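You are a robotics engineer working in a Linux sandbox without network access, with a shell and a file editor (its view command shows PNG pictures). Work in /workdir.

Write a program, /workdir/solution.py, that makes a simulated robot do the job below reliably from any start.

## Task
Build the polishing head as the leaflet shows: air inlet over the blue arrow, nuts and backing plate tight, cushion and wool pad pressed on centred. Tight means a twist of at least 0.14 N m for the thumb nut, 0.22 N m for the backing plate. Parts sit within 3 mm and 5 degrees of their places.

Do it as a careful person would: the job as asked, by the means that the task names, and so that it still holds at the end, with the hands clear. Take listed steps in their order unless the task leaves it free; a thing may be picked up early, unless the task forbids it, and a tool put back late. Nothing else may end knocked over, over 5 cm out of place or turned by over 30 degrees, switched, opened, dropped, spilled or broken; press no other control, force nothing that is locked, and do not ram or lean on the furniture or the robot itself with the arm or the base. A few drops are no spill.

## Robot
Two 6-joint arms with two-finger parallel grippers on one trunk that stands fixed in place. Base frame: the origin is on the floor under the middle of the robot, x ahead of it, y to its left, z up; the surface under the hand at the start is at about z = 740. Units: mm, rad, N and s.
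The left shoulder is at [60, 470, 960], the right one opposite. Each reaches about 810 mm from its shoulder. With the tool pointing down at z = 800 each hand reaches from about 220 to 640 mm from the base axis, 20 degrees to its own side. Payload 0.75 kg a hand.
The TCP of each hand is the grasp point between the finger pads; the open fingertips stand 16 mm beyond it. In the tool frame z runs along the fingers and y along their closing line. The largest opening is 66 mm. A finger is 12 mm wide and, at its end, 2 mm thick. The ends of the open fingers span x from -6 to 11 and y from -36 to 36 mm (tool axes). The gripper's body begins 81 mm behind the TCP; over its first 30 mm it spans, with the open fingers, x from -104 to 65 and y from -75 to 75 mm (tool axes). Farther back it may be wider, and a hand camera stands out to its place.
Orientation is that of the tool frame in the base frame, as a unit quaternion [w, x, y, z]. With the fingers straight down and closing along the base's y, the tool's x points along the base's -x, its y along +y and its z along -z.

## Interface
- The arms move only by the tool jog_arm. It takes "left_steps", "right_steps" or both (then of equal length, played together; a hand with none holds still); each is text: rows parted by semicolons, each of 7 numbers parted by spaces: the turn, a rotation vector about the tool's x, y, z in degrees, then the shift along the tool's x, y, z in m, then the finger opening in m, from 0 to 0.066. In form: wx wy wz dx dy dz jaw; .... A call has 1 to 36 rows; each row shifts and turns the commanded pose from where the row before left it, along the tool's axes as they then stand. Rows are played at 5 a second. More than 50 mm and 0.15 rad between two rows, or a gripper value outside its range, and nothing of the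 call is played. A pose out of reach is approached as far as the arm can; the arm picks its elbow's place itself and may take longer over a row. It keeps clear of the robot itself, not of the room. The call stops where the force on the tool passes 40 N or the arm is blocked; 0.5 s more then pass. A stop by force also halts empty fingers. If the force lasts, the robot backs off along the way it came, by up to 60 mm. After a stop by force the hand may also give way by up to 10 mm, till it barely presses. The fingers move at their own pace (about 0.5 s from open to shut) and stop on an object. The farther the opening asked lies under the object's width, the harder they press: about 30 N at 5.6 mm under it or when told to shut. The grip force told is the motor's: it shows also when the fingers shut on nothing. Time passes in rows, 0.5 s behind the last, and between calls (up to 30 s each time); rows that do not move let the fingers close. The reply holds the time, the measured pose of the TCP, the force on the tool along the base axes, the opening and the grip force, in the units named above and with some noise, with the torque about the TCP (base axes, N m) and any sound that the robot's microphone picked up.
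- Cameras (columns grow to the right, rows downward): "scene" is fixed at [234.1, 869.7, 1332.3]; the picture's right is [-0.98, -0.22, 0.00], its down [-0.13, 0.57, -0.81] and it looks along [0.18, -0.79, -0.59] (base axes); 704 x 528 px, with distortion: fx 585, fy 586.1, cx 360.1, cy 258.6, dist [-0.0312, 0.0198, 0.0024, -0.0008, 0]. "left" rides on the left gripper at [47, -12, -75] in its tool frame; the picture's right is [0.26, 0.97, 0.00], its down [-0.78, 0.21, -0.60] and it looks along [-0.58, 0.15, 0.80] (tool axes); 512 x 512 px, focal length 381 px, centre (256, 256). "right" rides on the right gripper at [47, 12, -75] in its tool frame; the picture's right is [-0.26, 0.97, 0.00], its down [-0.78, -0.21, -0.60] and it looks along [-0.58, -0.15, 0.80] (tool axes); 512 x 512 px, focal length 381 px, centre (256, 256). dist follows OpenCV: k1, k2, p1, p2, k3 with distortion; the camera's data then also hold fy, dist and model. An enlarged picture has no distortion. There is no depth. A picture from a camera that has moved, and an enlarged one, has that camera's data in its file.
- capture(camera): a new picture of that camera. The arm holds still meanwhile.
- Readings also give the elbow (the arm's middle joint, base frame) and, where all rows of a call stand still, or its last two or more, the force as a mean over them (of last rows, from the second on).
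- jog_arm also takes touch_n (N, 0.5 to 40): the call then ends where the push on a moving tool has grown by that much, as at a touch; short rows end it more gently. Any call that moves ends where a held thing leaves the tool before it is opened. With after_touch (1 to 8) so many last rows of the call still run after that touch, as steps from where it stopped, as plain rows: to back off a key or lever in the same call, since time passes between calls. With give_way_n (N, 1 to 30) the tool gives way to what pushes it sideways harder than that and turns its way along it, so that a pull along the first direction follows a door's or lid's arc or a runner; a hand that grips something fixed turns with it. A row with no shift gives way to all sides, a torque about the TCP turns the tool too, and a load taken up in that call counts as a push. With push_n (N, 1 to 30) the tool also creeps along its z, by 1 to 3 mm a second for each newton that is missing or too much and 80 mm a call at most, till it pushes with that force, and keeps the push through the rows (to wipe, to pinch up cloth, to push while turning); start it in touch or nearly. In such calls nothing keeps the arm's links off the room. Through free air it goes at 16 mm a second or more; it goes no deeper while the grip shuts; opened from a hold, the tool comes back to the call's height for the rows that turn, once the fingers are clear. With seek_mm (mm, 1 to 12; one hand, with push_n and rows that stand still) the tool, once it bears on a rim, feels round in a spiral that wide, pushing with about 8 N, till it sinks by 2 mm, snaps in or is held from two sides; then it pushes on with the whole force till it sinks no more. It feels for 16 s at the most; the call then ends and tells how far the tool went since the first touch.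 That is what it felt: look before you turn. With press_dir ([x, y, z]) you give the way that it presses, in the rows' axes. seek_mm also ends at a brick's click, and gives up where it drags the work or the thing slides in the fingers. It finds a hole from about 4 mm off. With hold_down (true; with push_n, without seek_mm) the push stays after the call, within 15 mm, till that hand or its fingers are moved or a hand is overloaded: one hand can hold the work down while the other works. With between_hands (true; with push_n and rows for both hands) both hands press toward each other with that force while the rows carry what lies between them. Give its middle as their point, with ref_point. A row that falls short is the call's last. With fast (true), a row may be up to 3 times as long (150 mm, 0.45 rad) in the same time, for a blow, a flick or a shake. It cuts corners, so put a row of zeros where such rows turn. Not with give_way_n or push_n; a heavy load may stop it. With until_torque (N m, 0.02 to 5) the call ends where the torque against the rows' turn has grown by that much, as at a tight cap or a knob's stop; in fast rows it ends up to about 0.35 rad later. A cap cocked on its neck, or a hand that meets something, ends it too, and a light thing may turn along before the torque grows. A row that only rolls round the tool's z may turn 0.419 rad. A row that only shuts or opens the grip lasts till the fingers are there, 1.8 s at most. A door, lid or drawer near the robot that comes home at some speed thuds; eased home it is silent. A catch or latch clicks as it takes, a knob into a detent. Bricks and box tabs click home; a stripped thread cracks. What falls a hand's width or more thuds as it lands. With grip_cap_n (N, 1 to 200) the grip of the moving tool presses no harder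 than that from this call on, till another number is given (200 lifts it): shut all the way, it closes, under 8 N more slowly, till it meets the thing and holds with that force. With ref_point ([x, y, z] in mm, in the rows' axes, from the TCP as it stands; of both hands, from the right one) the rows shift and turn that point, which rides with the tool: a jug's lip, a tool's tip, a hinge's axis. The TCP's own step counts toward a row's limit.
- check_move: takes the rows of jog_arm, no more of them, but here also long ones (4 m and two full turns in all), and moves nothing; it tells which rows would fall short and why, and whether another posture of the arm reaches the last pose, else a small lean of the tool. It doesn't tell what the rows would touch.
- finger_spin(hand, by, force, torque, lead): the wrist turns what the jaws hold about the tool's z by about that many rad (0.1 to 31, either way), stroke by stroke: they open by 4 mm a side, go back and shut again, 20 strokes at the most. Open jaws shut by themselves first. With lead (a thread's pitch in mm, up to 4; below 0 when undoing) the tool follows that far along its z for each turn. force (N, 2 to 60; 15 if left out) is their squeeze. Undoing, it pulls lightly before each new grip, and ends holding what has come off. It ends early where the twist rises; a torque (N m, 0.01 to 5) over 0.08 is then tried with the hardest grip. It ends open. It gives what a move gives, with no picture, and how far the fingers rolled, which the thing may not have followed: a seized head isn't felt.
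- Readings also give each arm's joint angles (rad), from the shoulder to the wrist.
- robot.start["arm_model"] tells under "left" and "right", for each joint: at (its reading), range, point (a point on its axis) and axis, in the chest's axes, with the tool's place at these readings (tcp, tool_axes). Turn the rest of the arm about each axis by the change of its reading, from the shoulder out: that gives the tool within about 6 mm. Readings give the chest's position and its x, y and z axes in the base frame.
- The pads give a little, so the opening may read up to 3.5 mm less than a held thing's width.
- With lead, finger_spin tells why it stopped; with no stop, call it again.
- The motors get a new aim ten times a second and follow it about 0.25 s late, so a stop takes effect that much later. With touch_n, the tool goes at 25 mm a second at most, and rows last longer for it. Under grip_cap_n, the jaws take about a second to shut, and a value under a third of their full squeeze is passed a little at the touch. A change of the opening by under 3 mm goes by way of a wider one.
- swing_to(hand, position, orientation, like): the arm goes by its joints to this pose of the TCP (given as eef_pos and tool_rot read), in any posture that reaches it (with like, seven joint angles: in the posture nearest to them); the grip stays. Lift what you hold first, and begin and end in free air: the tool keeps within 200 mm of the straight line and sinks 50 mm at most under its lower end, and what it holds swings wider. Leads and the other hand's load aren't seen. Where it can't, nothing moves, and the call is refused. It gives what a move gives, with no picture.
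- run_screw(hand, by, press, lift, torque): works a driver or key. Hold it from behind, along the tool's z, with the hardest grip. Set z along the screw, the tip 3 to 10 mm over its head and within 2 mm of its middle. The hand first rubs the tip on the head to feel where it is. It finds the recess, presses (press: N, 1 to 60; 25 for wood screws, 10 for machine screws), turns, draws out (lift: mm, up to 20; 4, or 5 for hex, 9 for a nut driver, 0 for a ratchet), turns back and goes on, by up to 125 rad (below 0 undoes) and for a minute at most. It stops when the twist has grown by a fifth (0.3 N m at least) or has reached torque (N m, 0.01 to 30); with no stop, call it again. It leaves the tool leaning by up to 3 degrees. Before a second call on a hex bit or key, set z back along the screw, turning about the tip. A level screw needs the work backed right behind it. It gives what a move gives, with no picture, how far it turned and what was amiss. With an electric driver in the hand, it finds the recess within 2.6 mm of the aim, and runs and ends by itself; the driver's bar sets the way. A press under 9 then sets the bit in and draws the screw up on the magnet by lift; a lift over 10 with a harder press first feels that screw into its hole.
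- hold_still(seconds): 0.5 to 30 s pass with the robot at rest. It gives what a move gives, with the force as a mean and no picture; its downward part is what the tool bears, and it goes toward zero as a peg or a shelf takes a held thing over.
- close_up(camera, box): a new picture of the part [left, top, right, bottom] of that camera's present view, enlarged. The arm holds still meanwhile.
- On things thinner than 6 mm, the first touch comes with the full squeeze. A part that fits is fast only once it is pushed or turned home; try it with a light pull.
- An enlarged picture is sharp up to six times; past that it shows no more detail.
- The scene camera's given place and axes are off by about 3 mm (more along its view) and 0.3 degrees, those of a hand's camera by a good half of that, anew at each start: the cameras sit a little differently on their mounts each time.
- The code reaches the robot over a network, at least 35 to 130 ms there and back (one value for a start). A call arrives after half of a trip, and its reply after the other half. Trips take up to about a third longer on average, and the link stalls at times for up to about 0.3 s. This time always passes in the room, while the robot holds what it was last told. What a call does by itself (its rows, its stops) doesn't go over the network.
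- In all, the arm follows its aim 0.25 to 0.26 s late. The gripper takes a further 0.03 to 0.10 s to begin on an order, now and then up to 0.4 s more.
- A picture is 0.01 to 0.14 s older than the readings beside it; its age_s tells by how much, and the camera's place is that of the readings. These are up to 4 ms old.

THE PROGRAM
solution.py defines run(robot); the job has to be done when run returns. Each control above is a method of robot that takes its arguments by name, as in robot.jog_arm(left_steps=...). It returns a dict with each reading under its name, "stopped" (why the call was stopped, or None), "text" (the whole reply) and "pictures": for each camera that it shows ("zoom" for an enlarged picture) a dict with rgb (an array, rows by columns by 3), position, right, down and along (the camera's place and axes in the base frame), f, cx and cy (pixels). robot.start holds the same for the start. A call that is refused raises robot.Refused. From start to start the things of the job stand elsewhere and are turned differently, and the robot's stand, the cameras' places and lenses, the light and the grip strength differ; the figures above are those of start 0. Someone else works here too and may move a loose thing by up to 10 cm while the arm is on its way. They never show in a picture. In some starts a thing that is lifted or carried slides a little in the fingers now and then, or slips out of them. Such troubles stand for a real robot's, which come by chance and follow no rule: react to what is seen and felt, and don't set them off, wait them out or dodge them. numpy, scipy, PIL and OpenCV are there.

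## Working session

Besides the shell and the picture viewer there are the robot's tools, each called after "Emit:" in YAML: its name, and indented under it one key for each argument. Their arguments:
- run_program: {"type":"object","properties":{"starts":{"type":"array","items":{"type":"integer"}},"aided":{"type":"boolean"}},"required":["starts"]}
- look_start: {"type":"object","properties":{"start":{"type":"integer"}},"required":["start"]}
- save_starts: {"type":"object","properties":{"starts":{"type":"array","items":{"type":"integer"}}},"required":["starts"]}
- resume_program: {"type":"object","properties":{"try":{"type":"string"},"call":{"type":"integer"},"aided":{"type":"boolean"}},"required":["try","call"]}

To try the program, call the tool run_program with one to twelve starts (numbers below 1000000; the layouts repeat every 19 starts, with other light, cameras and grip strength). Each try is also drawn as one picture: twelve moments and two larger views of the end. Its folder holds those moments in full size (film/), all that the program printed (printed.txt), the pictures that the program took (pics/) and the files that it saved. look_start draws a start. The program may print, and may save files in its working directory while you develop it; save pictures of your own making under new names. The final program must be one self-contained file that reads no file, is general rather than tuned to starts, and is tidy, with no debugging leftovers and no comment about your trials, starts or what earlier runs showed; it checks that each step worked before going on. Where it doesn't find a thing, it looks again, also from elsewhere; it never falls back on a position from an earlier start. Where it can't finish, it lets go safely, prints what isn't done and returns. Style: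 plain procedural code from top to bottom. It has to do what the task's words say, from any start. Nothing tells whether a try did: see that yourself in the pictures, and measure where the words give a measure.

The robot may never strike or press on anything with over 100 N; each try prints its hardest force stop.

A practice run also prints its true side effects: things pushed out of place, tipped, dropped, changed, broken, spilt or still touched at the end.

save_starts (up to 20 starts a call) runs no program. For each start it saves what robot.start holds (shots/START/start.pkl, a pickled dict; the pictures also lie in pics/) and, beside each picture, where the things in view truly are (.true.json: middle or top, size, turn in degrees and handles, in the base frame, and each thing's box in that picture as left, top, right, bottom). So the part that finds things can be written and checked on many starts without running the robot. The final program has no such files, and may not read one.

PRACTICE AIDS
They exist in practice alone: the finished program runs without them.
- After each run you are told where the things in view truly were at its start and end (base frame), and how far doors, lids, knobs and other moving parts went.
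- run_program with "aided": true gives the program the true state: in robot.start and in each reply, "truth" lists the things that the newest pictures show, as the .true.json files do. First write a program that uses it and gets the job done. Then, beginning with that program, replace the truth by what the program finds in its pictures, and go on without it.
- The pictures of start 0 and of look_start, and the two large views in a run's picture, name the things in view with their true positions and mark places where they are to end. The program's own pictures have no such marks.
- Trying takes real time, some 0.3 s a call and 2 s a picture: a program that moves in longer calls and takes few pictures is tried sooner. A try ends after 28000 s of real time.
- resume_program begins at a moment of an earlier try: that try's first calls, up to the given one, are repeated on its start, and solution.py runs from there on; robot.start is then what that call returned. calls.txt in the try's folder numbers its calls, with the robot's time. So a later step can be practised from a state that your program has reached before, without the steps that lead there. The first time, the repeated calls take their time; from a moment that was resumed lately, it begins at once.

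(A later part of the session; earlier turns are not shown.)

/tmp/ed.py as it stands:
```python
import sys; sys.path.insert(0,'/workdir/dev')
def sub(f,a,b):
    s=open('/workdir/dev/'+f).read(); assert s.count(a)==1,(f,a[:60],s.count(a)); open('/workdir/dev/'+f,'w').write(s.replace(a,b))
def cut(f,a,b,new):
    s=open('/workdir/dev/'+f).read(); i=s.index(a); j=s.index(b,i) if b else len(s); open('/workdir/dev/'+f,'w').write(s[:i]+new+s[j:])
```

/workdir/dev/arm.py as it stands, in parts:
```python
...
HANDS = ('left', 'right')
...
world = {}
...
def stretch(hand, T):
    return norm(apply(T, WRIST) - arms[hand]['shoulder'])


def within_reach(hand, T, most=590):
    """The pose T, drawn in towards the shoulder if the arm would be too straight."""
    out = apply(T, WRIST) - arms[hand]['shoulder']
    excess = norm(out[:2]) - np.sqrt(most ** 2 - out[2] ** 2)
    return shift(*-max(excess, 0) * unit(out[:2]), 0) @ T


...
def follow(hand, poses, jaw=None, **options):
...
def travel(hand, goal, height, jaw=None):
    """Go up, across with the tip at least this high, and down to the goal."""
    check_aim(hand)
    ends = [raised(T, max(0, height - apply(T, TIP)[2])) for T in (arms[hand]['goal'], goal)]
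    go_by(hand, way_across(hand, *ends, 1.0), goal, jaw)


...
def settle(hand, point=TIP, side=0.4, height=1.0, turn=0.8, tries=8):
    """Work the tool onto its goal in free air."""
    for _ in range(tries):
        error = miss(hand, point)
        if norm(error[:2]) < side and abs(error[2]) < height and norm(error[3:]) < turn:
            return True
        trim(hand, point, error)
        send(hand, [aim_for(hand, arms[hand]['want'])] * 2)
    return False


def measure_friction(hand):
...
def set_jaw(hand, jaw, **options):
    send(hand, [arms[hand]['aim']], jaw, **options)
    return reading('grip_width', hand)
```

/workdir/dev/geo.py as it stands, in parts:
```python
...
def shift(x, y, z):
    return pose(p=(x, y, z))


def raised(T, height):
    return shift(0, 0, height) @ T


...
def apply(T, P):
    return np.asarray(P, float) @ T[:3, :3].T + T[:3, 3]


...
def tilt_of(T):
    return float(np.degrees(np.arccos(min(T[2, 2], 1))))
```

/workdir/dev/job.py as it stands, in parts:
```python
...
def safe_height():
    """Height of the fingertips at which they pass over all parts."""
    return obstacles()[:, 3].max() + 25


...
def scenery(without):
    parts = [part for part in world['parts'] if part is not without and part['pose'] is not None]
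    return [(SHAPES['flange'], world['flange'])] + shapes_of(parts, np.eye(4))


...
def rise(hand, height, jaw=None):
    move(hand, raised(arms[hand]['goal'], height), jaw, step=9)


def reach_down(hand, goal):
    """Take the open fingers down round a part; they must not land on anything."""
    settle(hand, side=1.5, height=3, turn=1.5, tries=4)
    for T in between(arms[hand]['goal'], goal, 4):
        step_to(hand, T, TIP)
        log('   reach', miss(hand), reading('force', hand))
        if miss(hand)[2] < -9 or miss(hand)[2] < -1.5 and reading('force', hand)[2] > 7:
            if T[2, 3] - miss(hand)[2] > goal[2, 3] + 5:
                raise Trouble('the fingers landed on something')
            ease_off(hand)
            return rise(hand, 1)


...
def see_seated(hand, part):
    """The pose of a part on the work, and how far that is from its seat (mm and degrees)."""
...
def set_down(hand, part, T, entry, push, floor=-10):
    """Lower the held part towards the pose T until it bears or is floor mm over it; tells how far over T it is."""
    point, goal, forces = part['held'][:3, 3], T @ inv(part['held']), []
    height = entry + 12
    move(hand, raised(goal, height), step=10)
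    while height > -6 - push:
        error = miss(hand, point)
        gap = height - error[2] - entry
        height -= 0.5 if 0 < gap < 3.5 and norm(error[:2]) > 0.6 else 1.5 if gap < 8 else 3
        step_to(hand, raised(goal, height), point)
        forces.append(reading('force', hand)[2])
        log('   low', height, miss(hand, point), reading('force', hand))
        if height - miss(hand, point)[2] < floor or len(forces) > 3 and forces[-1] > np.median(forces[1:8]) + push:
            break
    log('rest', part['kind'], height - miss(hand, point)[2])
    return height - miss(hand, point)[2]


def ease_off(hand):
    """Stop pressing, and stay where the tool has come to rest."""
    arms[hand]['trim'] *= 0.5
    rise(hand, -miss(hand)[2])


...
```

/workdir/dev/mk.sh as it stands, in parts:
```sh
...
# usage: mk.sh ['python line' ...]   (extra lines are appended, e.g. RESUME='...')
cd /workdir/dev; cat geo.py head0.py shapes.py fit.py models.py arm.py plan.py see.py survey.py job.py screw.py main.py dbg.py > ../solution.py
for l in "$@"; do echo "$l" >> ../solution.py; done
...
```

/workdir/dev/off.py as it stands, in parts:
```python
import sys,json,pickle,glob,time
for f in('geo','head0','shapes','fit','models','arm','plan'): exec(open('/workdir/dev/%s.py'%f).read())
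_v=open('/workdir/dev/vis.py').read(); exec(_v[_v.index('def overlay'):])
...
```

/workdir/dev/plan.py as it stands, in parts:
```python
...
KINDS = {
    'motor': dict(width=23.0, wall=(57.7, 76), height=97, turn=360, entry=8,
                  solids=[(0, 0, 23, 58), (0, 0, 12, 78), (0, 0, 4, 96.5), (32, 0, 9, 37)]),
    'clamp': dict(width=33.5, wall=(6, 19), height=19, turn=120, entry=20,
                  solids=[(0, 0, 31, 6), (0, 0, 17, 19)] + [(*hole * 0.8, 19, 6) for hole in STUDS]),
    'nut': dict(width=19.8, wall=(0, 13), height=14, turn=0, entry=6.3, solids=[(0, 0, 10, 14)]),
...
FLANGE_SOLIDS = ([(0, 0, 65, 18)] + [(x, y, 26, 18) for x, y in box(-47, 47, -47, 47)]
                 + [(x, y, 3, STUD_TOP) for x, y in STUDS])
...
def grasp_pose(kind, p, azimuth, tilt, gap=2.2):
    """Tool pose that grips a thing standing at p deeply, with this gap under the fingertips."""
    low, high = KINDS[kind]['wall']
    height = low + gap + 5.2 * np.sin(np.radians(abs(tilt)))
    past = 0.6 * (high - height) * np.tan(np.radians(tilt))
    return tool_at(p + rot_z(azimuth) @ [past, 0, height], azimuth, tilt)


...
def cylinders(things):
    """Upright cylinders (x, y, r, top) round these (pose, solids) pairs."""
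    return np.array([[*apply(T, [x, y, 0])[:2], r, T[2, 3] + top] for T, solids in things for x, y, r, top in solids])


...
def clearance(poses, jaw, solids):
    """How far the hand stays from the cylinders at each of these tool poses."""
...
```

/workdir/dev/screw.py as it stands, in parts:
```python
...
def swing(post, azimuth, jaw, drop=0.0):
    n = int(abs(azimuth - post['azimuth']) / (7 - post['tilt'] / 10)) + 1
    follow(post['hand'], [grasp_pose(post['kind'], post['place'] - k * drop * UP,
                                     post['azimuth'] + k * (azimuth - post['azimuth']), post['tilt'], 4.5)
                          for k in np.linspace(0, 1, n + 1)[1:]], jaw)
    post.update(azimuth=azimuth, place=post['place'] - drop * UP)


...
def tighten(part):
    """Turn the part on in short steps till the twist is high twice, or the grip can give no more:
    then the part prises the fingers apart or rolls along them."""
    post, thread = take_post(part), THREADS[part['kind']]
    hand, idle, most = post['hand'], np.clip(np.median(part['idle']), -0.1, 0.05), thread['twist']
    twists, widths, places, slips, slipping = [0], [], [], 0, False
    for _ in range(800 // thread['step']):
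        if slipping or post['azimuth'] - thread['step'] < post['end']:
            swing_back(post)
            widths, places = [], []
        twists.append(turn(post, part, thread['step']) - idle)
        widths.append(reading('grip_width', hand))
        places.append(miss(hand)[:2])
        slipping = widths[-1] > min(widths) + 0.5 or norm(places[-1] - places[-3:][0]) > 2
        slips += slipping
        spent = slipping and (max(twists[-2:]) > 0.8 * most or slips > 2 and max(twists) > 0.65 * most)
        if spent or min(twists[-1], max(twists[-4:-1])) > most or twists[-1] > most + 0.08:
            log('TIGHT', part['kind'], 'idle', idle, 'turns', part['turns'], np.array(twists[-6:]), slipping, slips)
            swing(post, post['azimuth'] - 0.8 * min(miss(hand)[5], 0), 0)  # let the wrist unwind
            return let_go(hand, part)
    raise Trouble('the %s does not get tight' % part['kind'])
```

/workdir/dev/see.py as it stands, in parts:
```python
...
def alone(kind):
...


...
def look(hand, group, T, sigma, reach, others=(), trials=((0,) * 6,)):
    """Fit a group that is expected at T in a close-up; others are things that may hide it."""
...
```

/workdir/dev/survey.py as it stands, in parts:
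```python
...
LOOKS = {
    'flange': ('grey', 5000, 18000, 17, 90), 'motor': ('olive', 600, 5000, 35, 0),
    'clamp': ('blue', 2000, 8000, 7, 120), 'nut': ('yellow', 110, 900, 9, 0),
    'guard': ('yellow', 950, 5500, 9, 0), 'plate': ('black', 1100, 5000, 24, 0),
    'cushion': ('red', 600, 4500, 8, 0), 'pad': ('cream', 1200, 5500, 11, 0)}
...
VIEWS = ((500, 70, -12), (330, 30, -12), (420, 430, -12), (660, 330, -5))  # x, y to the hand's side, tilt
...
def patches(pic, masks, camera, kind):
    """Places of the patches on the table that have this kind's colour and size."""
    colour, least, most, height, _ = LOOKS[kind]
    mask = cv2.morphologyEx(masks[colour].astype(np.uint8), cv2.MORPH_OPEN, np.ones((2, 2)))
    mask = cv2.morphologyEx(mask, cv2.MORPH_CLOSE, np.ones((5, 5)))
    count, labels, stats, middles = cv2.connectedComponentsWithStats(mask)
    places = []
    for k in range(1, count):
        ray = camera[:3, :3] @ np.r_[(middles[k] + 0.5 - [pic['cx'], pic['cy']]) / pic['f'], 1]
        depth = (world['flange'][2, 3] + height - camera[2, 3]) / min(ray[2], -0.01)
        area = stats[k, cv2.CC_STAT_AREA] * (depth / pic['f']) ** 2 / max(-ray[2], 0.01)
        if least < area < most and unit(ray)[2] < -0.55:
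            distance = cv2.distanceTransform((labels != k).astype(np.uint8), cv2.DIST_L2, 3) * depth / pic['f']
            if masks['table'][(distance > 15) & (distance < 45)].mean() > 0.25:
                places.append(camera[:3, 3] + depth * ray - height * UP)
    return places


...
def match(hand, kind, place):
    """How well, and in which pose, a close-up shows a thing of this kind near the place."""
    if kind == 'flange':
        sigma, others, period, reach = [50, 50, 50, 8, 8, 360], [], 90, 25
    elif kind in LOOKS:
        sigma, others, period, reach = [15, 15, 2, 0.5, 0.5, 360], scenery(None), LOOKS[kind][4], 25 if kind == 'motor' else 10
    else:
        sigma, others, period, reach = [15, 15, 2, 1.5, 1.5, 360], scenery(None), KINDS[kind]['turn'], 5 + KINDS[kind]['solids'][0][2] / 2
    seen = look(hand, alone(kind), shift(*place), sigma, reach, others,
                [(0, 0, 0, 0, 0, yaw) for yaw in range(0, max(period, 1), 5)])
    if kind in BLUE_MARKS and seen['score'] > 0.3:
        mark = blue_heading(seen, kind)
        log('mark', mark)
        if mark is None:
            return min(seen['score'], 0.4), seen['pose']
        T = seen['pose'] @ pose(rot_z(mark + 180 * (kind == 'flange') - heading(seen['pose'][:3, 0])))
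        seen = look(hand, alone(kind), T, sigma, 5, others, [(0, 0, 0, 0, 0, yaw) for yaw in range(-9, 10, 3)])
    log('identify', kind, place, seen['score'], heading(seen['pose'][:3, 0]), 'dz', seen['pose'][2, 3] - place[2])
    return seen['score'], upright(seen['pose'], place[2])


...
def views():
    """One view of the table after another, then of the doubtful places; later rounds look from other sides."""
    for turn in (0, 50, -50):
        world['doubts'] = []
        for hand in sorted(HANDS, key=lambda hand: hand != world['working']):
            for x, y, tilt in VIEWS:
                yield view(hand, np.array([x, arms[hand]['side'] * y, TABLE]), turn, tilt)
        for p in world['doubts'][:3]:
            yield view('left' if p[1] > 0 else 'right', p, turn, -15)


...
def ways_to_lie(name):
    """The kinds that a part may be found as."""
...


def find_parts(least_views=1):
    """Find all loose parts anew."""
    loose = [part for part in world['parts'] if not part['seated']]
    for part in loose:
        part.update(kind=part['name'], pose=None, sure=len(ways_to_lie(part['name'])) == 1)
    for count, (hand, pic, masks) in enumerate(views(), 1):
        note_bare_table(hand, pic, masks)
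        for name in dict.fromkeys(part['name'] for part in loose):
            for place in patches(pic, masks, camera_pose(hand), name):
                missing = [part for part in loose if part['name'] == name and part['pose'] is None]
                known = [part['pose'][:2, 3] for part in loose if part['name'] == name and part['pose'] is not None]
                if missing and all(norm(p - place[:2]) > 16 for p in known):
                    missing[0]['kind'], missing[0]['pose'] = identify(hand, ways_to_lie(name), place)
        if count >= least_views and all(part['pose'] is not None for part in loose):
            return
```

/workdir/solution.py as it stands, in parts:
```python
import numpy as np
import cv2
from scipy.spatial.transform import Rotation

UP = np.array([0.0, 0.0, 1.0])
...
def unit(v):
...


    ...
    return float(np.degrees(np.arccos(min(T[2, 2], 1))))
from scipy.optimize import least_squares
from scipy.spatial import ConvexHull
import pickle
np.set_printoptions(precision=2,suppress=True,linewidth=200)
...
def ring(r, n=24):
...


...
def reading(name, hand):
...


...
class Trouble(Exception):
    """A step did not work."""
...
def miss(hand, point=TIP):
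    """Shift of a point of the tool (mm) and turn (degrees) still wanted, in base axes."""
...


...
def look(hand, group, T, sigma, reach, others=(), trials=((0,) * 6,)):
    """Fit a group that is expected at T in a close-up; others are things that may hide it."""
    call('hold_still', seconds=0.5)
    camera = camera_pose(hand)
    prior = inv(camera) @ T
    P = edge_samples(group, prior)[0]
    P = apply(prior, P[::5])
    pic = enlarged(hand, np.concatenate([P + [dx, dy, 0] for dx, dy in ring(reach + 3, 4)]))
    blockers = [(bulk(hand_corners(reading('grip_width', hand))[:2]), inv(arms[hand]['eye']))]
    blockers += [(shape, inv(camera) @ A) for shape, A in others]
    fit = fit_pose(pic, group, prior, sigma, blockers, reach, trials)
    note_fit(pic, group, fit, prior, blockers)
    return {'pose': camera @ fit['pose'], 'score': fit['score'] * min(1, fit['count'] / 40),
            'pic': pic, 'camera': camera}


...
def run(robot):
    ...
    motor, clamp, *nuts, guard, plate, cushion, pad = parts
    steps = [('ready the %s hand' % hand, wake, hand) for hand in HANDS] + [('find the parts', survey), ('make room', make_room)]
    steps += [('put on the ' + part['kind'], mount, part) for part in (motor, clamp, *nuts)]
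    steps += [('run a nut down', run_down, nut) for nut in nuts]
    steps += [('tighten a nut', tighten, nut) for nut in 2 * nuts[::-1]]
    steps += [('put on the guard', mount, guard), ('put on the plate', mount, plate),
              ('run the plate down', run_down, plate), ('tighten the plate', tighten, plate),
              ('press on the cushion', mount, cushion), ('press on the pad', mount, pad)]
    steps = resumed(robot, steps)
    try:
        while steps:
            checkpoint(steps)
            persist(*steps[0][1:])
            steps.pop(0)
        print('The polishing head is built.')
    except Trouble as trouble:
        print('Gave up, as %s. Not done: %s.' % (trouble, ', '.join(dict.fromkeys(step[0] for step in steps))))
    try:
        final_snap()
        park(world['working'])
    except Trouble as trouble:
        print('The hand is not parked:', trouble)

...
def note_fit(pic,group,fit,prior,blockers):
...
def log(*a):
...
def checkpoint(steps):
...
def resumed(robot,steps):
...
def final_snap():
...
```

```bash
cd /workdir; cat > /tmp/e3.py <<'E'
exec(open('/tmp/ed.py').read())
sub('survey.py',"sure=len(ways_to_lie(part['name'])) == 1)","sure=(part['name'], 180) not in ways_to_lie(part['name']))")
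sub('survey.py','''CELLS = ''','''FAR_VIEWS = ((560, 620, -12), (330, 620, -12))
CELLS = ''')
sub('survey.py','''then of the doubtful places; later rounds look from other sides."""''','''then of the doubtful places; later rounds look wider, and from other sides."""''')
sub('survey.py',"            for x, y, tilt in VIEWS:","            for x, y, tilt in VIEWS + FAR_VIEWS * (turn != 0):")
sub('survey.py',"        if least < area < most and unit(ray)[2] < -0.55:","        if least < area < most and unit(ray)[2] < -0.55 and abs(camera[1, 3] + depth * ray[1]) < 720:")
sub('job.py','''        if miss(hand)[2] < -9 or miss(hand)[2] < -1.5 and reading('force', hand)[2] > 7:
            if T[2, 3] - miss(hand)[2] > goal[2, 3] + 5:
                raise Trouble('the fingers landed on something')
            ease_off(hand)
            return rise(hand, 1)
''','''        lag, force = -miss(hand)[2], reading('force', hand)[2]
        if lag > 9 or force > (7 if lag > 1.5 else 11):
            if T[2, 3] + lag > goal[2, 3] + 5:
                raise Trouble('the fingers landed on something')
            ease_off(hand)
            return rise(hand, max(1, force / 6))
''')
sub('job.py','''        if height - miss(hand, point)[2] < floor or len(forces) > 3 and forces[-1] > np.median(forces[1:8]) + push:
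''','''        limit = min(np.median(forces[1:8]) + push, 18) if len(forces) > 3 else 18
        if height - miss(hand, point)[2] < floor or forces[-1] > limit:
''')
sub('screw.py','''            swing(post, post['azimuth'] - 0.8''','''            print('The %s took %.2f N m after %.1f turns.' % (part['kind'], max(twists[-4:]), part['turns']))
            swing(post, post['azimuth'] - 0.8''')
E
python3 /tmp/e3.py
cat > dev/final.py <<'E'
import re,py_compile
HEAD='''"""Builds the polishing head in the leaflet's order: motor, clamp flange, thumb nuts, splash guard,
backing plate, cushion and wool pad.

The hand cameras find every part by fitting its edges. Views of the mounting flange tell how each arm's
readings are off. Each part is seen before it is gripped, in the fingers and on its seat; the screwed
ones are turned till the wrist feels them tight. After a failed step the hand backs off, looks again and
tries anew.
"""
'''
s=''.join(open('/workdir/dev/%s.py'%f).read() for f in 'geo shapes fit models arm plan see survey job screw main'.split())
s=s.replace('from scipy.spatial.transform import Rotation','from scipy.optimize import least_squares\nfrom scipy.spatial import ConvexHull\nfrom scipy.spatial.transform import Rotation')
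s=s.replace('import numpy as np\nimport cv2\n','import cv2\nimport numpy as np\n')
s='\n'.join(l for l in s.split('\n') if not l.strip().startswith(('log(','note_fit(','checkpoint(','steps = resumed(','final_snap()')))
s=re.sub(r'\n+(# -{20,})',r'\n\n\n\1',s)
s=re.sub(r'(# -{20,} [^\n]*\n(?:#[^\n]*\n)*)\n+(def |class )',r'\1\n\2',s)
open('/workdir/solution.py','w').write(HEAD+s.rstrip('\n')+'\n')
py_compile.compile('/workdir/solution.py',doraise=True)
E
python3 dev/final.py; wc solution.py; python3 -m pyflakes solution.py 2>&1 | head; grep -n "log(\|truth\|pickle\|open(" solution.py; awk 'length>130' solution.py | wc -l; awk 'length>120' solution.py | wc -l; python3 - <<'E'
import ast,re
s=open('/workdir/solution.py').read(); t=ast.parse(s)
for n in t.body:
    names=[n.name] if isinstance(n,ast.FunctionDef) else [x.id for tg in getattr(n,'targets',[]) for x in ast.walk(tg) if isinstance(x,ast.Name)]
    for k in names:
        if len(re.findall(r'\b%s\b'%k,s))<2: print('unused',k)
E
```

```text
 1785 10727 81339 solution.py
python3.13: No module named pyflakes
234:    tint = np.log(rgb[..., [0, 2]] / rgb[..., 1:2])
1178:    r, g, b = cv2.split(np.log(cv2.GaussianBlur(pic['rgb'].astype(np.float32), (0, 0), 1.0) + 3))
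3
17
unused tilt_of
unused stretch
```

```bash
cd /workdir; grep -n "options\|touch_n\|tilt_of\|stretch(\|high=\|\['high'\]\|cost=\|\['cost'\]" solution.py | cut -c1-170; awk 'length>120 {print FNR": "$0}' solution.py
```

```text
85:def tilt_of(T):
599:def stretch(hand, T):
641:def send(hand, aims, jaw=None, **options):
655:        reply = call('jog_arm', **{hand + '_steps': ';'.join(rows[first:first + 36])}, **options)
682:def follow(hand, poses, jaw=None, **options):
689:    send(hand, aims, jaw, **options)
699:def move(hand, goal, jaw=None, step=20, **options):
702:    return follow(hand, poses[1:-1] + between(poses[-2], goal, step / 3), jaw, **options)
791:def set_jaw(hand, jaw, **options):
792:    send(hand, [arms[hand]['aim']], jaw, **options)
989:                spot=places[to] if to < len(places) else None, cost=(legs[0] + left).min())
1008:                                  cost=both.min() + swing[:, turn].min() + 3))
1010:                plans.append(dict(hand=HANDS[swing[:, turn].argmin()], spot=None, yaw=yaw, cost=swing[:, turn].min()))
1011:    return min(plans, key=lambda plan: plan['cost'])
1675:    return dict(hand=hand, kind=kind, tilt=tilt, start=start, end=end, azimuth=start, place=T[:3, 3], high=error[2])
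473:     'plate': turned_shape([(25.7, 18.8, 29.3, 6), (10.5, 0, 18.8, 6)], [(24.6, 30, 72), (25.7, 18.8, 72), (10.5, 0, 24)]),
827:     'nut': dict(tilts=(90, 180), middle=9, section=[(3.3, 0), (6, 0), (6, 4), (9.9, 4), (9.9, 13.3), (9.2, 14), (3.3, 14)]),
829:     'plate': dict(tilts=(51, 90, 180), middle=24, section=[(4.3, 0), (11, 0), (11, 16), (25.6, 18.8), (25.6, 29.3), (24.6, 30)]),
882:     return cylinders([(world['flange'], FLANGE_SOLIDS)] + [(part['pose'], KINDS[part['kind']]['solids']) for part in others])
921:     near = np.maximum((260 - rail[..., 0]) * (rail[..., 2] < TABLE + 160), (240 - wrist[..., 0]) * (wrist[..., 2] < TABLE + 190))
1032:     outline = apply(part['pose'], [[x + dx, y + dy, 0] for x, y, r, _ in KINDS[part['kind']]['solids'] for dx, dy in ring(r + 2, 8)])
1040:             room = np.minimum(distance_to(outline + way[1::2, None], solids), clearance(poses, KINDS[part['kind']]['width'], solids))
1101:                    inv(arm['eye']), [3, 3, 3, 0.2, 0.2, 0.2], trials=[(0, 0, z, 0, 0, 0) for z in range(-10, 11, 2)], keep=4)
1225:         sigma, others, period, reach = [15, 15, 2, 0.5, 0.5, 360], scenery(None), LOOKS[kind][4], 25 if kind == 'motor' else 10
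1227:         sigma, others, period, reach = [15, 15, 2, 1.5, 1.5, 360], scenery(None), KINDS[kind]['turn'], 5 + KINDS[kind]['solids'][0][2] / 2
1261:     """One view of the table after another, then of the doubtful places; later rounds look wider, and from other sides."""
1389:     for sigma, reach, trials, least in (([2, 2, 2, 3, 3, 6], 3, turns, 0.55), ([8, 2, 8, 3, 15, 6], 8, turns + slides, 0.4)):
1402:     seen = look(hand, alone(part['kind']), W @ part['seat'], [3, 3, 5, 3, 3, 3], 5, [(s, W @ A) for s, A in built(part)])
1656: THREADS = {'nut': dict(pitch=1.0, free=5.4, step=10, twist=0.24), 'plate': dict(pitch=1.25, free=3.3, step=7, twist=0.34)}
1672:     travel(hand, raised(grasp_pose(kind, part['pose'][:3, 3], start, tilt, 4.5), 22), safe_height(), KINDS[kind]['width'] + 6)
1763:     parts = [dict(name=kind, kind=kind, seat=seat, pose=None, held=None, seated=False, sure=True, turns=0, strokes=None, idle=[])
1768:     steps = [('ready the %s hand' % hand, wake, hand) for hand in HANDS] + [('find the parts', survey), ('make room', make_room)]
```

```bash
cd /workdir; cat > /tmp/e4.py <<'E'
exec(open('/tmp/ed.py').read())
cut('geo.py','\n\ndef tilt_of(T):',None,'')
cut('arm.py','def stretch(hand, T):','def within_reach','')
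s=open('/workdir/dev/arm.py').read().replace(', **options','').replace('    return follow(hand, poses[1:-1]','    follow(hand, poses[1:-1]').replace("    return reading('grip_width', hand)\n","")
open('/workdir/dev/arm.py','w').write(s)
sub('arm.py','''            return True
        trim''','''            return
        trim''')
sub('arm.py','''] * 2)
    return False
''','''] * 2)
''')
sub('plan.py',", cost=(legs[0] + left).min())",")")
sub('screw.py',", place=T[:3, 3], high=error[2])",", place=place)")
sub('screw.py','''    travel(hand, raised(grasp_pose(kind, part['pose'][:3, 3], start, tilt, 4.5), 22), safe_height(), KINDS[kind]['width'] + 6)
    T, error = see_seated(hand, part)
    reach_down(hand, grasp_pose(kind, T[:3, 3], start, tilt, 4.5))
''','''    above = raised(grasp_pose(kind, part['pose'][:3, 3], start, tilt, 4.5), 22)
    travel(hand, above, safe_height(), KINDS[kind]['width'] + 6)
    place = see_seated(hand, part)[0][:3, 3]
    reach_down(hand, grasp_pose(kind, place, start, tilt, 4.5))
''')
sub('screw.py',"twist=0.24), 'plate'","twist=0.24),\n           'plate'")
sub('models.py',"(10.5, 0, 18.8, 6)], [(24.6","(10.5, 0, 18.8, 6)],\n                          [(24.6")
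sub('plan.py',"middle=9, section=[(3.3, 0)","middle=9,\n                section=[(3.3, 0)")
sub('plan.py',"middle=24, section=[","middle=24,\n                  section=[")
sub('plan.py',"    return cylinders([(world['flange'], FLANGE_SOLIDS)] + [(part","    return cylinders([(world['flange'], FLANGE_SOLIDS)]\n                     + [(part")
sub('plan.py',"TABLE + 160), (240","TABLE + 160),\n                      (240")
sub('plan.py',"""    outline = apply(part['pose'], [[x + dx, y + dy, 0] for x, y, r, _ in KINDS[part['kind']]['solids'] for dx, dy in ring(r + 2, 8)])""",
"""    kind = KINDS[part['kind']]
    outline = apply(part['pose'], [[x + dx, y + dy, 0] for x, y, r, _ in kind['solids'] for dx, dy in ring(r + 2, 8)])""")
sub('plan.py',"clearance(poses, KINDS[part['kind']]['width'], solids))\n            worth","clearance(poses, kind['width'], solids))\n            worth")
sub('see.py',"""0.2, 0.2, 0.2], trials=""","""0.2, 0.2, 0.2],
                   trials=""")
cut('survey.py',"    if kind == 'flange':\n        sigma","    seen = look(hand, alone(kind), shift(*place)","""    others = [] if kind == 'flange' else scenery(None)
    if kind == 'flange':
        sigma, period, reach = [50, 50, 50, 8, 8, 360], 90, 25
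    elif kind in LOOKS:
        sigma, period, reach = [15, 15, 2, 0.5, 0.5, 360], LOOKS[kind][4], 25 if kind == 'motor' else 10
    else:
        sigma, period, reach = [15, 15, 2, 1.5, 1.5, 360], KINDS[kind]['turn'], 5 + KINDS[kind]['solids'][0][2] / 2
""")
sub('survey.py','"""One view of the table after another, then of the doubtful places; later rounds look wider, and from other sides."""','"""One view of the table after another, then of the doubtful places; later rounds look wider and turned."""')
sub('job.py',"3, turns, 0.55), ([8,","3, turns, 0.55),\n                                        ([8,")
sub('job.py',"[3, 3, 5, 3, 3, 3], 5, [(s, W @ A)","[3, 3, 5, 3, 3, 3], 5,\n                [(s, W @ A)")
sub('main.py',"sure=True, turns=0, strokes=None, idle=[])\n             for kind","sure=True,\n                  turns=0, strokes=None, idle=[]) for kind")
sub('main.py',"for hand in HANDS] + [('find the parts'","for hand in HANDS]\n    steps += [('find the parts'")
E
python3 /tmp/e4.py; python3 dev/final.py;  awk 'length>120 {print FNR": "$0}' solution.py; sed -n 1,24p solution.py; sed -n '/^def set_jaw/,/^KINDS/p' solution.py; sed -n '/^# -* the job/,$p' solution.py; cp -r dev dev_bak_054; cp solution.py dev_bak_054/final_054.py
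```

```text
"""Builds the polishing head in the leaflet's order: motor, clamp flange, thumb nuts, splash guard,
backing plate, cushion and wool pad.

The hand cameras find every part by fitting its edges. Views of the mounting flange tell how each arm's
readings are off. Each part is seen before it is gripped, in the fingers and on its seat; the screwed
ones are turned till the wrist feels them tight. After a failed step the hand backs off, looks again and
tries anew.
"""
import cv2
import numpy as np
from scipy.optimize import least_squares
from scipy.spatial import ConvexHull
from scipy.spatial.transform import Rotation

UP = np.array([0.0, 0.0, 1.0])
TABLE = 740.0


# ---------------------------------------------------------------- geometry

def pose(R=np.eye(3), p=(0, 0, 0)):
    T = np.eye(4)
    T[:3, :3], T[:3, 3] = R, p
    return T
def set_jaw(hand, jaw):
    send(hand, [arms[hand]['aim']], jaw)


# ---------------------------------------------------------------- planning the grasps
# width: across the grip; wall: the heights between which the fingers can hold it;
# turn: the period of its symmetry; entry: how far over its seat it meets the work;
# solids: upright cylinders (x, y, r, top) that bound it.

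KINDS = {
# ---------------------------------------------------------------- the job

def survey():
    """Find the work, learn how each arm's readings are off, and find the parts."""
    find_flange()
    for hand in sorted(HANDS, key=lambda hand: hand != world['working']):
        calibrate(hand)
    find_parts(len(HANDS) * len(VIEWS))


def persist(action, *arguments, tries=5):
    for left in reversed(range(tries)):
        try:
            return action(*arguments)
        except Trouble as trouble:
            print('Setback:', trouble)
            back_off()
            if not left:
                raise


def run(robot):
    set_up(robot)
    for name in FALLS:
        for tilt in FALLS[name]['tilts']:
            add_fallen_kind(name, tilt)
    parts = [dict(name=kind, kind=kind, seat=seat, pose=None, held=None, seated=False, sure=True,
                  turns=0, strokes=None, idle=[]) for kind, seat in SEATS]
    world.update(parts=parts, fallen=set(), working='right', flange=shift(0, 0, TABLE), furniture=np.zeros((0, 4)),
                 bare=np.zeros(CELLS.shape[:2], bool), failed_grasps=[])
    motor, clamp, *nuts, guard, plate, cushion, pad = parts
    steps = [('ready the %s hand' % hand, wake, hand) for hand in HANDS]
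    steps += [('find the parts', survey), ('make room', make_room)]
    steps += [('put on the ' + part['kind'], mount, part) for part in (motor, clamp, *nuts)]
    steps += [('run a nut down', run_down, nut) for nut in nuts]
    steps += [('tighten a nut', tighten, nut) for nut in 2 * nuts[::-1]]
    steps += [('put on the guard', mount, guard), ('put on the plate', mount, plate),
              ('run the plate down', run_down, plate), ('tighten the plate', tighten, plate),
              ('press on the cushion', mount, cushion), ('press on the pad', mount, pad)]
    try:
        while steps:
            persist(*steps[0][1:])
            steps.pop(0)
        print('The polishing head is built.')
    except Trouble as trouble:
        print('Gave up, as %s. Not done: %s.' % (trouble, ', '.join(dict.fromkeys(step[0] for step in steps))))
    try:
        park(world['working'])
    except Trouble as trouble:
        print('The hand is not parked:', trouble)
```

Emit:
run_program:
  starts: [84,85,86,87,88,89,90,91,92,93,94,95]

```text
start 84: the program ran to its end; ended at 2013 s after 1195 calls; force stops 0; side effects: none; picture: runs/054_start84/film.png
truly, at the start (base frame, mm): air motor middle [590.0, -59.0, 788.0], turned 145.0 degrees; clamp flange middle [663.0, 388.0, 749.0], turned -121.0 degrees; splash guard middle [345.0, 72.0, 748.0], turned 84.0 degrees; thumb nut middle [484.0, -111.0, 747.0], turned -125.0 degrees; thumb nut middle [493.0, -180.0, 747.0], turned 84.0 degrees; thumb nut middle [628.0, -203.0, 747.0], turned -68.0 degrees; backing plate middle [534.0, 209.0, 755.0], turned 155.0 degrees; foam cushion middle [405.0, -37.0, 746.0], turned -15.0 degrees; small wool pad middle [303.0, -102.0, 749.0], turned 108.0 degrees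; mounting flange middle [490.0, 70.0, 786.0], turned -90.0 degrees
truly, at the end (base frame, mm): air motor middle [482.0, 70.0, 799.0], turned -91.0 degrees; clamp flange middle [486.0, 61.0, 818.0], turned 149.0 degrees; splash guard middle [491.0, 71.0, 837.0], turned 92.0 degrees; thumb nut middle [470.0, 105.0, 822.0], turned 143.0 degrees; thumb nut middle [470.0, 36.0, 822.0], turned -174.0 degrees; backing plate middle [491.0, 70.0, 847.0], turned 98.0 degrees; foam cushion middle [491.0, 70.0, 868.0], turned 24.0 degrees; small wool pad middle [491.0, 70.0, 883.0], turned 137.0 degrees
The nut took 0.25 N m after 6.5 turns.
The nut took 0.24 N m after 6.4 turns.
The nut took 0.20 N m after 6.3 turns.
The nut took 0.22 N m after 6.5 turns.
The nut took 0.24 N m after 6.9 turns.
The nut took 0.24 N m after 6.9 turns.
The plate took 0.54 N m after 4.1 turns.
The polishing head is built.

start 85: the program ran to its end; ended at 1663 s after 1060 calls; force stops 0; side effects: none; picture: runs/054_start85/film.png
truly, at the start (base frame, mm): air motor middle [415.0, 348.0, 788.0], turned 6.0 degrees; clamp flange middle [609.0, 176.0, 749.0], turned -176.0 degrees; splash guard middle [525.0, 309.0, 748.0], turned -98.0 degrees; thumb nut middle [608.0, 76.0, 747.0], turned 101.0 degrees; thumb nut middle [397.0, -28.0, 747.0], turned -63.0 degrees; thumb nut middle [507.0, 241.0, 747.0], turned -43.0 degrees; backing plate middle [475.0, -18.0, 755.0], turned -83.0 degrees; foam cushion middle [615.0, -127.0, 746.0], turned -58.0 degrees; small wool pad middle [505.0, -224.0, 749.0], turned -53.0 degrees; mounting flange middle [490.0, 120.0, 786.0], turned -90.0 degrees; leaflet middle [774.0, 62.0, 873.0], turned -89.0 degrees
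truly, at the end (base frame, mm): air motor middle [482.0, 119.0, 799.0], turned -90.0 degrees; clamp flange middle [486.0, 110.0, 818.0], turned 150.0 degrees; splash guard middle [491.0, 119.0, 837.0], turned -78.0 degrees; thumb nut middle [471.0, 85.0, 822.0], turned -23.0 degrees; thumb nut middle [471.0, 154.0, 822.0], turned -9.0 degrees; thumb nut middle [531.0, 119.0, 822.0], turned -77.0 degrees; backing plate middle [491.0, 119.0, 847.0], turned -93.0 degrees; foam cushion middle [491.0, 119.0, 868.0], turned 13.0 degrees; small wool pad middle [491.0, 119.0, 883.0], turned 1.0 degrees
The nut took 0.26 N m after 6.7 turns.
The nut took 0.25 N m after 5.9 turns.
The nut took 0.23 N m after 6.3 turns.
The nut took 0.23 N m after 6.7 turns.
The nut took 0.27 N m after 6.1 turns.
The nut took 0.27 N m after 6.5 turns.
The plate took 0.46 N m after 4.1 turns.
The polishing head is built.

start 86: the program ran to its end; ended at 1788 s after 1130 calls; force stops 0; side effects: none; picture: runs/054_start86/film.png
truly, at the start (base frame, mm): air motor middle [342.0, 68.0, 788.0], turned -136.0 degrees; clamp flange middle [544.0, 322.0, 749.0], turned 176.0 degrees; splash guard middle [430.0, 280.0, 748.0], turned 116.0 degrees; thumb nut middle [512.0, -84.0, 747.0], turned 8.0 degrees; thumb nut middle [562.0, 205.0, 747.0], turned -48.0 degrees; thumb nut middle [380.0, -189.0, 747.0], turned -68.0 degrees; backing plate middle [514.0, 4.0, 755.0], turned 75.0 degrees; foam cushion middle [506.0, -230.0, 746.0], turned -116.0 degrees; small wool pad middle [440.0, -102.0, 749.0], turned -165.0 degrees; mounting flange middle [490.0, 120.0, 786.0], turned -90.0 degrees
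truly, at the end (base frame, mm): air motor middle [482.0, 120.0, 799.0], turned -91.0 degrees; clamp flange middle [485.0, 111.0, 818.0], turned 149.0 degrees; splash guard middle [490.0, 120.0, 837.0], turned 145.0 degrees; thumb nut middle [470.0, 155.0, 822.0], turned 56.0 degrees; thumb nut middle [530.0, 119.0, 822.0], turned 3.0 degrees; thumb nut middle [470.0, 86.0, 822.0], turned -123.0 degrees; backing plate middle [491.0, 120.0, 847.0], turned 30.0 degrees; foam cushion middle [491.0, 120.0, 868.0], turned -67.0 degrees; small wool pad middle [491.0, 120.0, 883.0], turned -165.0 degrees
The nut took 0.21 N m after 6.6 turns.
The nut took 0.28 N m after 6.0 turns.
The nut took 0.17 N m after 6.5 turns.
The nut took 0.20 N m after 7.0 turns.
The nut took 0.27 N m after 6.3 turns.
The nut took 0.19 N m after 6.7 turns.
The plate took 0.48 N m after 4.3 turns.
The polishing head is built.

start 87: the program ran to its end; ended at 1771 s after 1075 calls; force stops 0; side effects: none; picture: runs/054_start87/film.png
truly, at the start (base frame, mm): air motor middle [361.0, 54.0, 788.0], turned 17.0 degrees; clamp flange middle [605.0, 258.0, 749.0], turned 160.0 degrees; splash guard middle [342.0, 224.0, 748.0], turned -47.0 degrees; thumb nut middle [538.0, -64.0, 747.0], turned 84.0 degrees; thumb nut middle [556.0, 167.0, 747.0], turned -83.0 degrees; thumb nut middle [590.0, 74.0, 747.0], turned -61.0 degrees; backing plate middle [618.0, 141.0, 755.0], turned 146.0 degrees; foam cushion middle [430.0, -125.0, 746.0], turned 175.0 degrees; small wool pad middle [561.0, -181.0, 749.0], turned 26.0 degrees; mounting flange middle [490.0, 70.0, 786.0], turned -90.0 degrees
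truly, at the end (base frame, mm): air motor middle [481.0, 71.0, 799.0], turned -90.0 degrees; clamp flange middle [485.0, 61.0, 818.0], turned 150.0 degrees; splash guard middle [490.0, 71.0, 837.0], turned 17.0 degrees; thumb nut middle [469.0, 36.0, 822.0], turned -30.0 degrees; thumb nut middle [530.0, 70.0, 822.0], turned -57.0 degrees; thumb nut middle [470.0, 105.0, 822.0], turned 51.0 degrees; backing plate middle [490.0, 71.0, 847.0], turned 162.0 degrees; foam cushion middle [490.0, 71.0, 868.0], turned -144.0 degrees; small wool pad middle [490.0, 71.0, 883.0], turned 75.0 degrees
The nut took 0.32 N m after 6.3 turns.
The nut took 0.28 N m after 5.9 turns.
The nut took 0.26 N m after 6.0 turns.
The nut took 0.35 N m after 6.5 turns.
The nut took 0.30 N m after 6.1 turns.
The nut took 0.30 N m after 6.1 turns.
Setback: the plate is not where it was
The plate took 0.49 N m after 4.1 turns.
The polishing head is built.

start 88: the program ran to its end; ended at 1890 s after 1127 calls; force stops 0; side effects: none; picture: runs/054_start88/film.png
truly, at the start (base frame, mm): air motor middle [333.0, 81.0, 788.0], turned -42.0 degrees; clamp flange middle [666.0, 339.0, 749.0], turned -150.0 degrees; splash guard middle [355.0, 404.0, 748.0], turned -145.0 degrees; thumb nut middle [363.0, 5.0, 747.0], turned 129.0 degrees; thumb nut middle [440.0, -97.0, 747.0], turned 71.0 degrees; thumb nut middle [405.0, -178.0, 747.0], turned 74.0 degrees; backing plate middle [504.0, 213.0, 755.0], turned 168.0 degrees; foam cushion middle [629.0, 105.0, 746.0], turned 160.0 degrees; small wool pad middle [562.0, -169.0, 749.0], turned -99.0 degrees; mounting flange middle [490.0, 70.0, 786.0], turned -90.0 degrees
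truly, at the end (base frame, mm): air motor middle [481.0, 71.0, 799.0], turned -90.0 degrees; clamp flange middle [485.0, 62.0, 818.0], turned 151.0 degrees; splash guard middle [490.0, 71.0, 837.0], turned -61.0 degrees; thumb nut middle [469.0, 105.0, 822.0], turned -164.0 degrees; thumb nut middle [529.0, 71.0, 822.0], turned 156.0 degrees; thumb nut middle [469.0, 36.0, 822.0], turned -97.0 degrees; backing plate middle [490.0, 71.0, 847.0], turned 130.0 degrees; foam cushion middle [490.0, 71.0, 868.0], turned -163.0 degrees; small wool pad middle [490.0, 71.0, 883.0], turned -71.0 degrees
The nut took 0.31 N m after 6.2 turns.
The nut took 0.31 N m after 5.9 turns.
The nut took 0.28 N m after 6.2 turns.
The nut took 0.29 N m after 6.3 turns.
The nut took 0.22 N m after 6.1 turns.
The nut took 0.24 N m after 6.4 turns.
Setback: the guard is not where it was
The plate took 0.60 N m after 4.1 turns.
Setback: the cushion sits badly
Setback: the pad sits badly
The polishing head is built.

start 89: the program ran to its end; ended at 2321 s after 1172 calls; force stops 0; side effects: none; picture: runs/054_start89/film.png
truly, at the start (base frame, mm): air motor middle [425.0, 283.0, 788.0], turned 91.0 degrees; clamp flange middle [549.0, 404.0, 749.0], turned -23.0 degrees; splash guard middle [553.0, 254.0, 748.0], turned -134.0 degrees; thumb nut middle [658.0, -145.0, 747.0], turned -26.0 degrees; thumb nut middle [385.0, -157.0, 747.0], turned -148.0 degrees; thumb nut middle [514.0, -246.0, 747.0], turned 1.0 degrees; backing plate middle [454.0, 202.0, 755.0], turned 159.0 degrees; foam cushion middle [519.0, -126.0, 746.0], turned 70.0 degrees; small wool pad middle [515.0, -384.0, 749.0], turned 8.0 degrees; mounting flange middle [490.0, 20.0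, 786.0], turned -90.0 degrees
truly, at the end (base frame, mm): air motor middle [481.0, 21.0, 799.0], turned -90.0 degrees; clamp flange middle [500.0, 20.0, 818.0], turned -90.0 degrees; splash guard middle [490.0, 21.0, 837.0], turned -84.0 degrees; thumb nut middle [469.0, 55.0, 822.0], turned -30.0 degrees; thumb nut middle [469.0, -14.0, 822.0], turned 65.0 degrees; thumb nut middle [529.0, 21.0, 822.0], turned -32.0 degrees; backing plate middle [490.0, 21.0, 847.0], turned 144.0 degrees; foam cushion middle [490.0, 21.0, 868.0], turned 41.0 degrees; small wool pad middle [490.0, 21.0, 883.0], turned 118.0 degrees
The nut took 0.22 N m after 6.5 turns.
The nut took 0.29 N m after 5.9 turns.
The nut took 0.28 N m after 6.2 turns.
The nut took 0.23 N m after 6.8 turns.
The nut took 0.28 N m after 6.1 turns.
The nut took 0.16 N m after 6.4 turns.
The plate took 0.54 N m after 4.2 turns.
The polishing head is built.

start 90: the program ran to its end; ended at 619 s after 457 calls; force stops 0; side effects: none; picture: runs/054_start90/film.png
truly, at the start (base frame, mm): air motor middle [355.0, 127.0, 788.0], turned 169.0 degrees; clamp flange middle [427.0, 315.0, 749.0], turned -34.0 degrees; splash guard middle [593.0, 197.0, 748.0], turned 115.0 degrees; thumb nut middle [380.0, -31.0, 747.0], turned -80.0 degrees; thumb nut middle [570.0, -93.0, 747.0], turned 14.0 degrees; thumb nut middle [573.0, -39.0, 747.0], turned 148.0 degrees; backing plate middle [551.0, -184.0, 755.0], turned 60.0 degrees; foam cushion middle [448.0, -328.0, 746.0], turned 177.0 degrees; small wool pad middle [612.0, -284.0, 749.0], turned 167.0 degrees; mounting flange middle [490.0, 70.0, 786.0], turned -90.0 degrees
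truly, at the end (base frame, mm): air motor middle [480.0, 71.0, 799.0], turned -89.0 degrees; clamp flange middle [499.0, 71.0, 818.0], turned -90.0 degrees; splash guard middle [593.0, 197.0, 748.0], turned 115.0 degrees; thumb nut middle [530.0, 71.0, 828.0], turned -66.0 degrees; thumb nut middle [470.0, 105.0, 828.0], turned 42.0 degrees; thumb nut middle [610.0, 49.0, 747.0], turned 136.0 degrees; backing plate middle [551.0, -184.0, 755.0], turned 60.0 degrees; foam cushion middle [448.0, -328.0, 746.0], turned 177.0 degrees; small wool pad middle [612.0, -284.0, 749.0], turned 167.0 degrees
Setback: the nut is not where it was
Setback: the fingers landed on something
Setback: the fingers landed on something
Setback: the fingers landed on something
Setback: the fingers landed on something
Setback: the fingers landed on something
Gave up, as the fingers landed on something. Not done: put on the nut, run a nut down, tighten a nut, put on the guard, put on the plate, run the plate down, tighten the plate, press on the cushion, press on the pad.

start 91: the program ran to its end; ended at 1649 s after 1040 calls; force stops 0; side effects: none; picture: runs/054_start91/film.png
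truly, at the start (base frame, mm): air motor middle [481.0, 286.0, 788.0], turned 107.0 degrees; clamp flange middle [507.0, 424.0, 749.0], turned 8.0 degrees; splash guard middle [339.0, 175.0, 748.0], turned -178.0 degrees; thumb nut middle [396.0, 3.0, 747.0], turned 110.0 degrees; thumb nut middle [396.0, -44.0, 747.0], turned -150.0 degrees; thumb nut middle [608.0, 238.0, 747.0], turned 170.0 degrees; backing plate middle [376.0, 77.0, 755.0], turned 143.0 degrees; foam cushion middle [616.0, 159.0, 746.0], turned -70.0 degrees; small wool pad middle [515.0, -151.0, 749.0], turned -75.0 degrees; mounting flange middle [490.0, 120.0, 786.0], turned -90.0 degrees
truly, at the end (base frame, mm): air motor middle [481.0, 121.0, 799.0], turned -90.0 degrees; clamp flange middle [485.0, 129.0, 818.0], turned 30.0 degrees; splash guard middle [491.0, 120.0, 837.0], turned -127.0 degrees; thumb nut middle [529.0, 120.0, 822.0], turned 125.0 degrees; thumb nut middle [470.0, 155.0, 822.0], turned -101.0 degrees; thumb nut middle [469.0, 86.0, 822.0], turned 35.0 degrees; backing plate middle [490.0, 121.0, 847.0], turned 137.0 degrees; foam cushion middle [490.0, 121.0, 868.0], turned -91.0 degrees; small wool pad middle [490.0, 121.0, 883.0], turned -34.0 degrees
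The nut took 0.36 N m after 6.6 turns.
The nut took 0.25 N m after 6.1 turns.
The nut took 0.31 N m after 6.0 turns.
The nut took 0.30 N m after 6.7 turns.
The nut took 0.30 N m after 6.3 turns.
The nut took 0.30 N m after 6.2 turns.
The plate took 0.42 N m after 4.2 turns.
The polishing head is built.

start 92: the program ran to its end; ended at 2333 s after 1523 calls; force stops 0; side effects: none; picture: runs/054_start92/film.png
truly, at the start (base frame, mm): air motor middle [640.0, 243.0, 788.0], turned -134.0 degrees; clamp flange middle [526.0, 147.0, 749.0], turned -84.0 degrees; splash guard middle [645.0, 99.0, 748.0], turned -122.0 degrees; thumb nut middle [407.0, 49.0, 747.0], turned -70.0 degrees; thumb nut middle [381.0, -287.0, 747.0], turned -37.0 degrees; thumb nut middle [400.0, -171.0, 747.0], turned 105.0 degrees; backing plate middle [502.0, 44.0, 755.0], turned -101.0 degrees; foam cushion middle [491.0, -336.0, 746.0], turned -63.0 degrees; small wool pad middle [508.0, -242.0, 749.0], turned 80.0 degrees; mounting flange middle [490.0, -80.0, 786.0], turned -90.0 degrees
truly, at the end (base frame, mm): air motor middle [481.0, -80.0, 799.0], turned -90.0 degrees; clamp flange middle [500.0, -81.0, 818.0], turned -90.0 degrees; splash guard middle [490.0, -81.0, 837.0], turned 136.0 degrees; thumb nut middle [529.0, -81.0, 822.0], turned -112.0 degrees; thumb nut middle [469.0, -115.0, 822.0], turned -164.0 degrees; thumb nut middle [469.0, -46.0, 822.0], turned 56.0 degrees; backing plate middle [490.0, -80.0, 847.0], turned -163.0 degrees; foam cushion middle [490.0, -80.0, 868.0], turned -63.0 degrees; small wool pad middle [490.0, -80.0, 883.0], turned 90.0 degrees; screw block middle [545.0, 860.0, 751.0], turned -90.0 degrees
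Setback: the motor is not in the fingers
Setback: the right arm was stopped: stopped in row 8 (right hand): the held thing left the tool; the commanded pose is now the measured one
The nut took 0.21 N m after 6.4 turns.
The nut took 0.19 N m after 6.3 turns.
The nut took 0.25 N m after 6.2 turns.
The nut took 0.22 N m after 7.1 turns.
The nut took 0.20 N m after 6.9 turns.
The nut took 0.23 N m after 6.6 turns.
Setback: the work is not where it was
The plate took 0.53 N m after 4.2 turns.
The polishing head is built.

start 93: the program ran to its end; ended at 1668 s after 1018 calls; force stops 0; side effects: none; picture: runs/054_start93/film.png
truly, at the start (base frame, mm): air motor middle [348.0, 99.0, 788.0], turned 120.0 degrees; clamp flange middle [474.0, 386.0, 749.0], turned 79.0 degrees; splash guard middle [612.0, 419.0, 748.0], turned 64.0 degrees; thumb nut middle [587.0, 321.0, 747.0], turned 63.0 degrees; thumb nut middle [553.0, 56.0, 747.0], turned -66.0 degrees; thumb nut middle [541.0, -62.0, 747.0], turned -139.0 degrees; backing plate middle [492.0, 42.0, 755.0], turned 178.0 degrees; foam cushion middle [618.0, 75.0, 746.0], turned 122.0 degrees; small wool pad middle [491.0, -238.0, 749.0], turned -50.0 degrees; mounting flange middle [490.0, 170.0, 786.0], turned -90.0 degrees
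truly, at the end (base frame, mm): air motor middle [482.0, 170.0, 799.0], turned -90.0 degrees; clamp flange middle [486.0, 178.0, 818.0], turned 30.0 degrees; splash guard middle [491.0, 170.0, 837.0], turned 74.0 degrees; thumb nut middle [530.0, 169.0, 822.0], turned 59.0 degrees; thumb nut middle [471.0, 205.0, 822.0], turned -61.0 degrees; thumb nut middle [470.0, 135.0, 822.0], turned 143.0 degrees; backing plate middle [491.0, 170.0, 847.0], turned 170.0 degrees; foam cushion middle [491.0, 170.0, 868.0], turned 79.0 degrees; small wool pad middle [491.0, 170.0, 883.0], turned 4.0 degrees; test amplifier middle [555.0, -885.0, 790.0], turned -90.0 degrees
The nut took 0.26 N m after 6.5 turns.
The nut took 0.31 N m after 6.2 turns.
The nut took 0.29 N m after 6.1 turns.
The nut took 0.30 N m after 6.7 turns.
The nut took 0.28 N m after 6.3 turns.
The nut took 0.32 N m after 6.3 turns.
The plate took 0.45 N m after 4.1 turns.
The polishing head is built.

start 94: the program ran to its end; ended at 1875 s after 1159 calls; force stops 0; side effects: none; picture: runs/054_start94/film.png
truly, at the start (base frame, mm): air motor middle [365.0, 410.0, 788.0], turned -66.0 degrees; clamp flange middle [542.0, 497.0, 749.0], turned 9.0 degrees; splash guard middle [539.0, 304.0, 748.0], turned -7.0 degrees; thumb nut middle [636.0, -93.0, 747.0], turned -114.0 degrees; thumb nut middle [534.0, -106.0, 747.0], turned -135.0 degrees; thumb nut middle [607.0, -223.0, 747.0], turned 63.0 degrees; backing plate middle [484.0, 30.0, 755.0], turned 8.0 degrees; foam cushion middle [375.0, 47.0, 746.0], turned -172.0 degrees; small wool pad middle [531.0, -177.0, 749.0], turned -14.0 degrees; mounting flange middle [490.0, 170.0, 786.0], turned -90.0 degrees
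truly, at the end (base frame, mm): air motor middle [482.0, 171.0, 799.0], turned -91.0 degrees; clamp flange middle [486.0, 179.0, 818.0], turned 30.0 degrees; splash guard middle [491.0, 170.0, 837.0], turned 13.0 degrees; thumb nut middle [471.0, 205.0, 822.0], turned -56.0 degrees; thumb nut middle [530.0, 170.0, 822.0], turned -93.0 degrees; thumb nut middle [470.0, 136.0, 822.0], turned 29.0 degrees; backing plate middle [491.0, 170.0, 847.0], turned -6.0 degrees; foam cushion middle [491.0, 170.0, 868.0], turned -152.0 degrees; small wool pad middle [491.0, 170.0, 883.0], turned 46.0 degrees; test amplifier middle [555.0, -885.0, 790.0], turned -90.0 degrees
The nut took 0.29 N m after 6.6 turns.
The nut took 0.23 N m after 6.2 turns.
The nut took 0.22 N m after 6.1 turns.
The nut took 0.22 N m after 7.1 turns.
The nut took 0.22 N m after 6.5 turns.
The nut took 0.19 N m after 6.8 turns.
The plate took 0.46 N m after 4.1 turns.
The polishing head is built.

start 95: the program ran to its end; ended at 1614 s after 1044 calls; force stops 0; side effects: none; picture: runs/054_start95/film.png
truly, at the start (base frame, mm): air motor middle [595.0, 296.0, 788.0], turned -120.0 degrees; clamp flange middle [343.0, 428.0, 749.0], turned -47.0 degrees; splash guard middle [317.0, 284.0, 748.0], turned 69.0 degrees; thumb nut middle [366.0, 161.0, 747.0], turned 175.0 degrees; thumb nut middle [440.0, 11.0, 747.0], turned 155.0 degrees; thumb nut middle [304.0, 158.0, 747.0], turned -136.0 degrees; backing plate middle [477.0, -209.0, 755.0], turned -76.0 degrees; foam cushion middle [590.0, -146.0, 746.0], turned -163.0 degrees; small wool pad middle [538.0, -5.0, 749.0], turned 167.0 degrees; mounting flange middle [490.0, 170.0, 786.0], turned -90.0 degrees
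truly, at the end (base frame, mm): air motor middle [481.0, 171.0, 799.0], turned -90.0 degrees; splash guard middle [490.0, 171.0, 837.0], turned 40.0 degrees; backing plate middle [490.0, 171.0, 847.0], turned -50.0 degrees; foam cushion middle [490.0, 171.0, 868.0], turned -113.0 degrees; small wool pad middle [490.0, 171.0, 883.0], turned 178.0 degrees; test amplifier middle [555.0, -885.0, 790.0], turned -90.0 degrees
The nut took 0.22 N m after 6.4 turns.
The nut took 0.27 N m after 6.0 turns.
The nut took 0.28 N m after 6.2 turns.
The nut took 0.27 N m after 6.6 turns.
The nut took 0.29 N m after 6.2 turns.
The nut took 0.31 N m after 6.4 turns.
The plate took 0.54 N m after 4.2 turns.
The polishing head is built.
```

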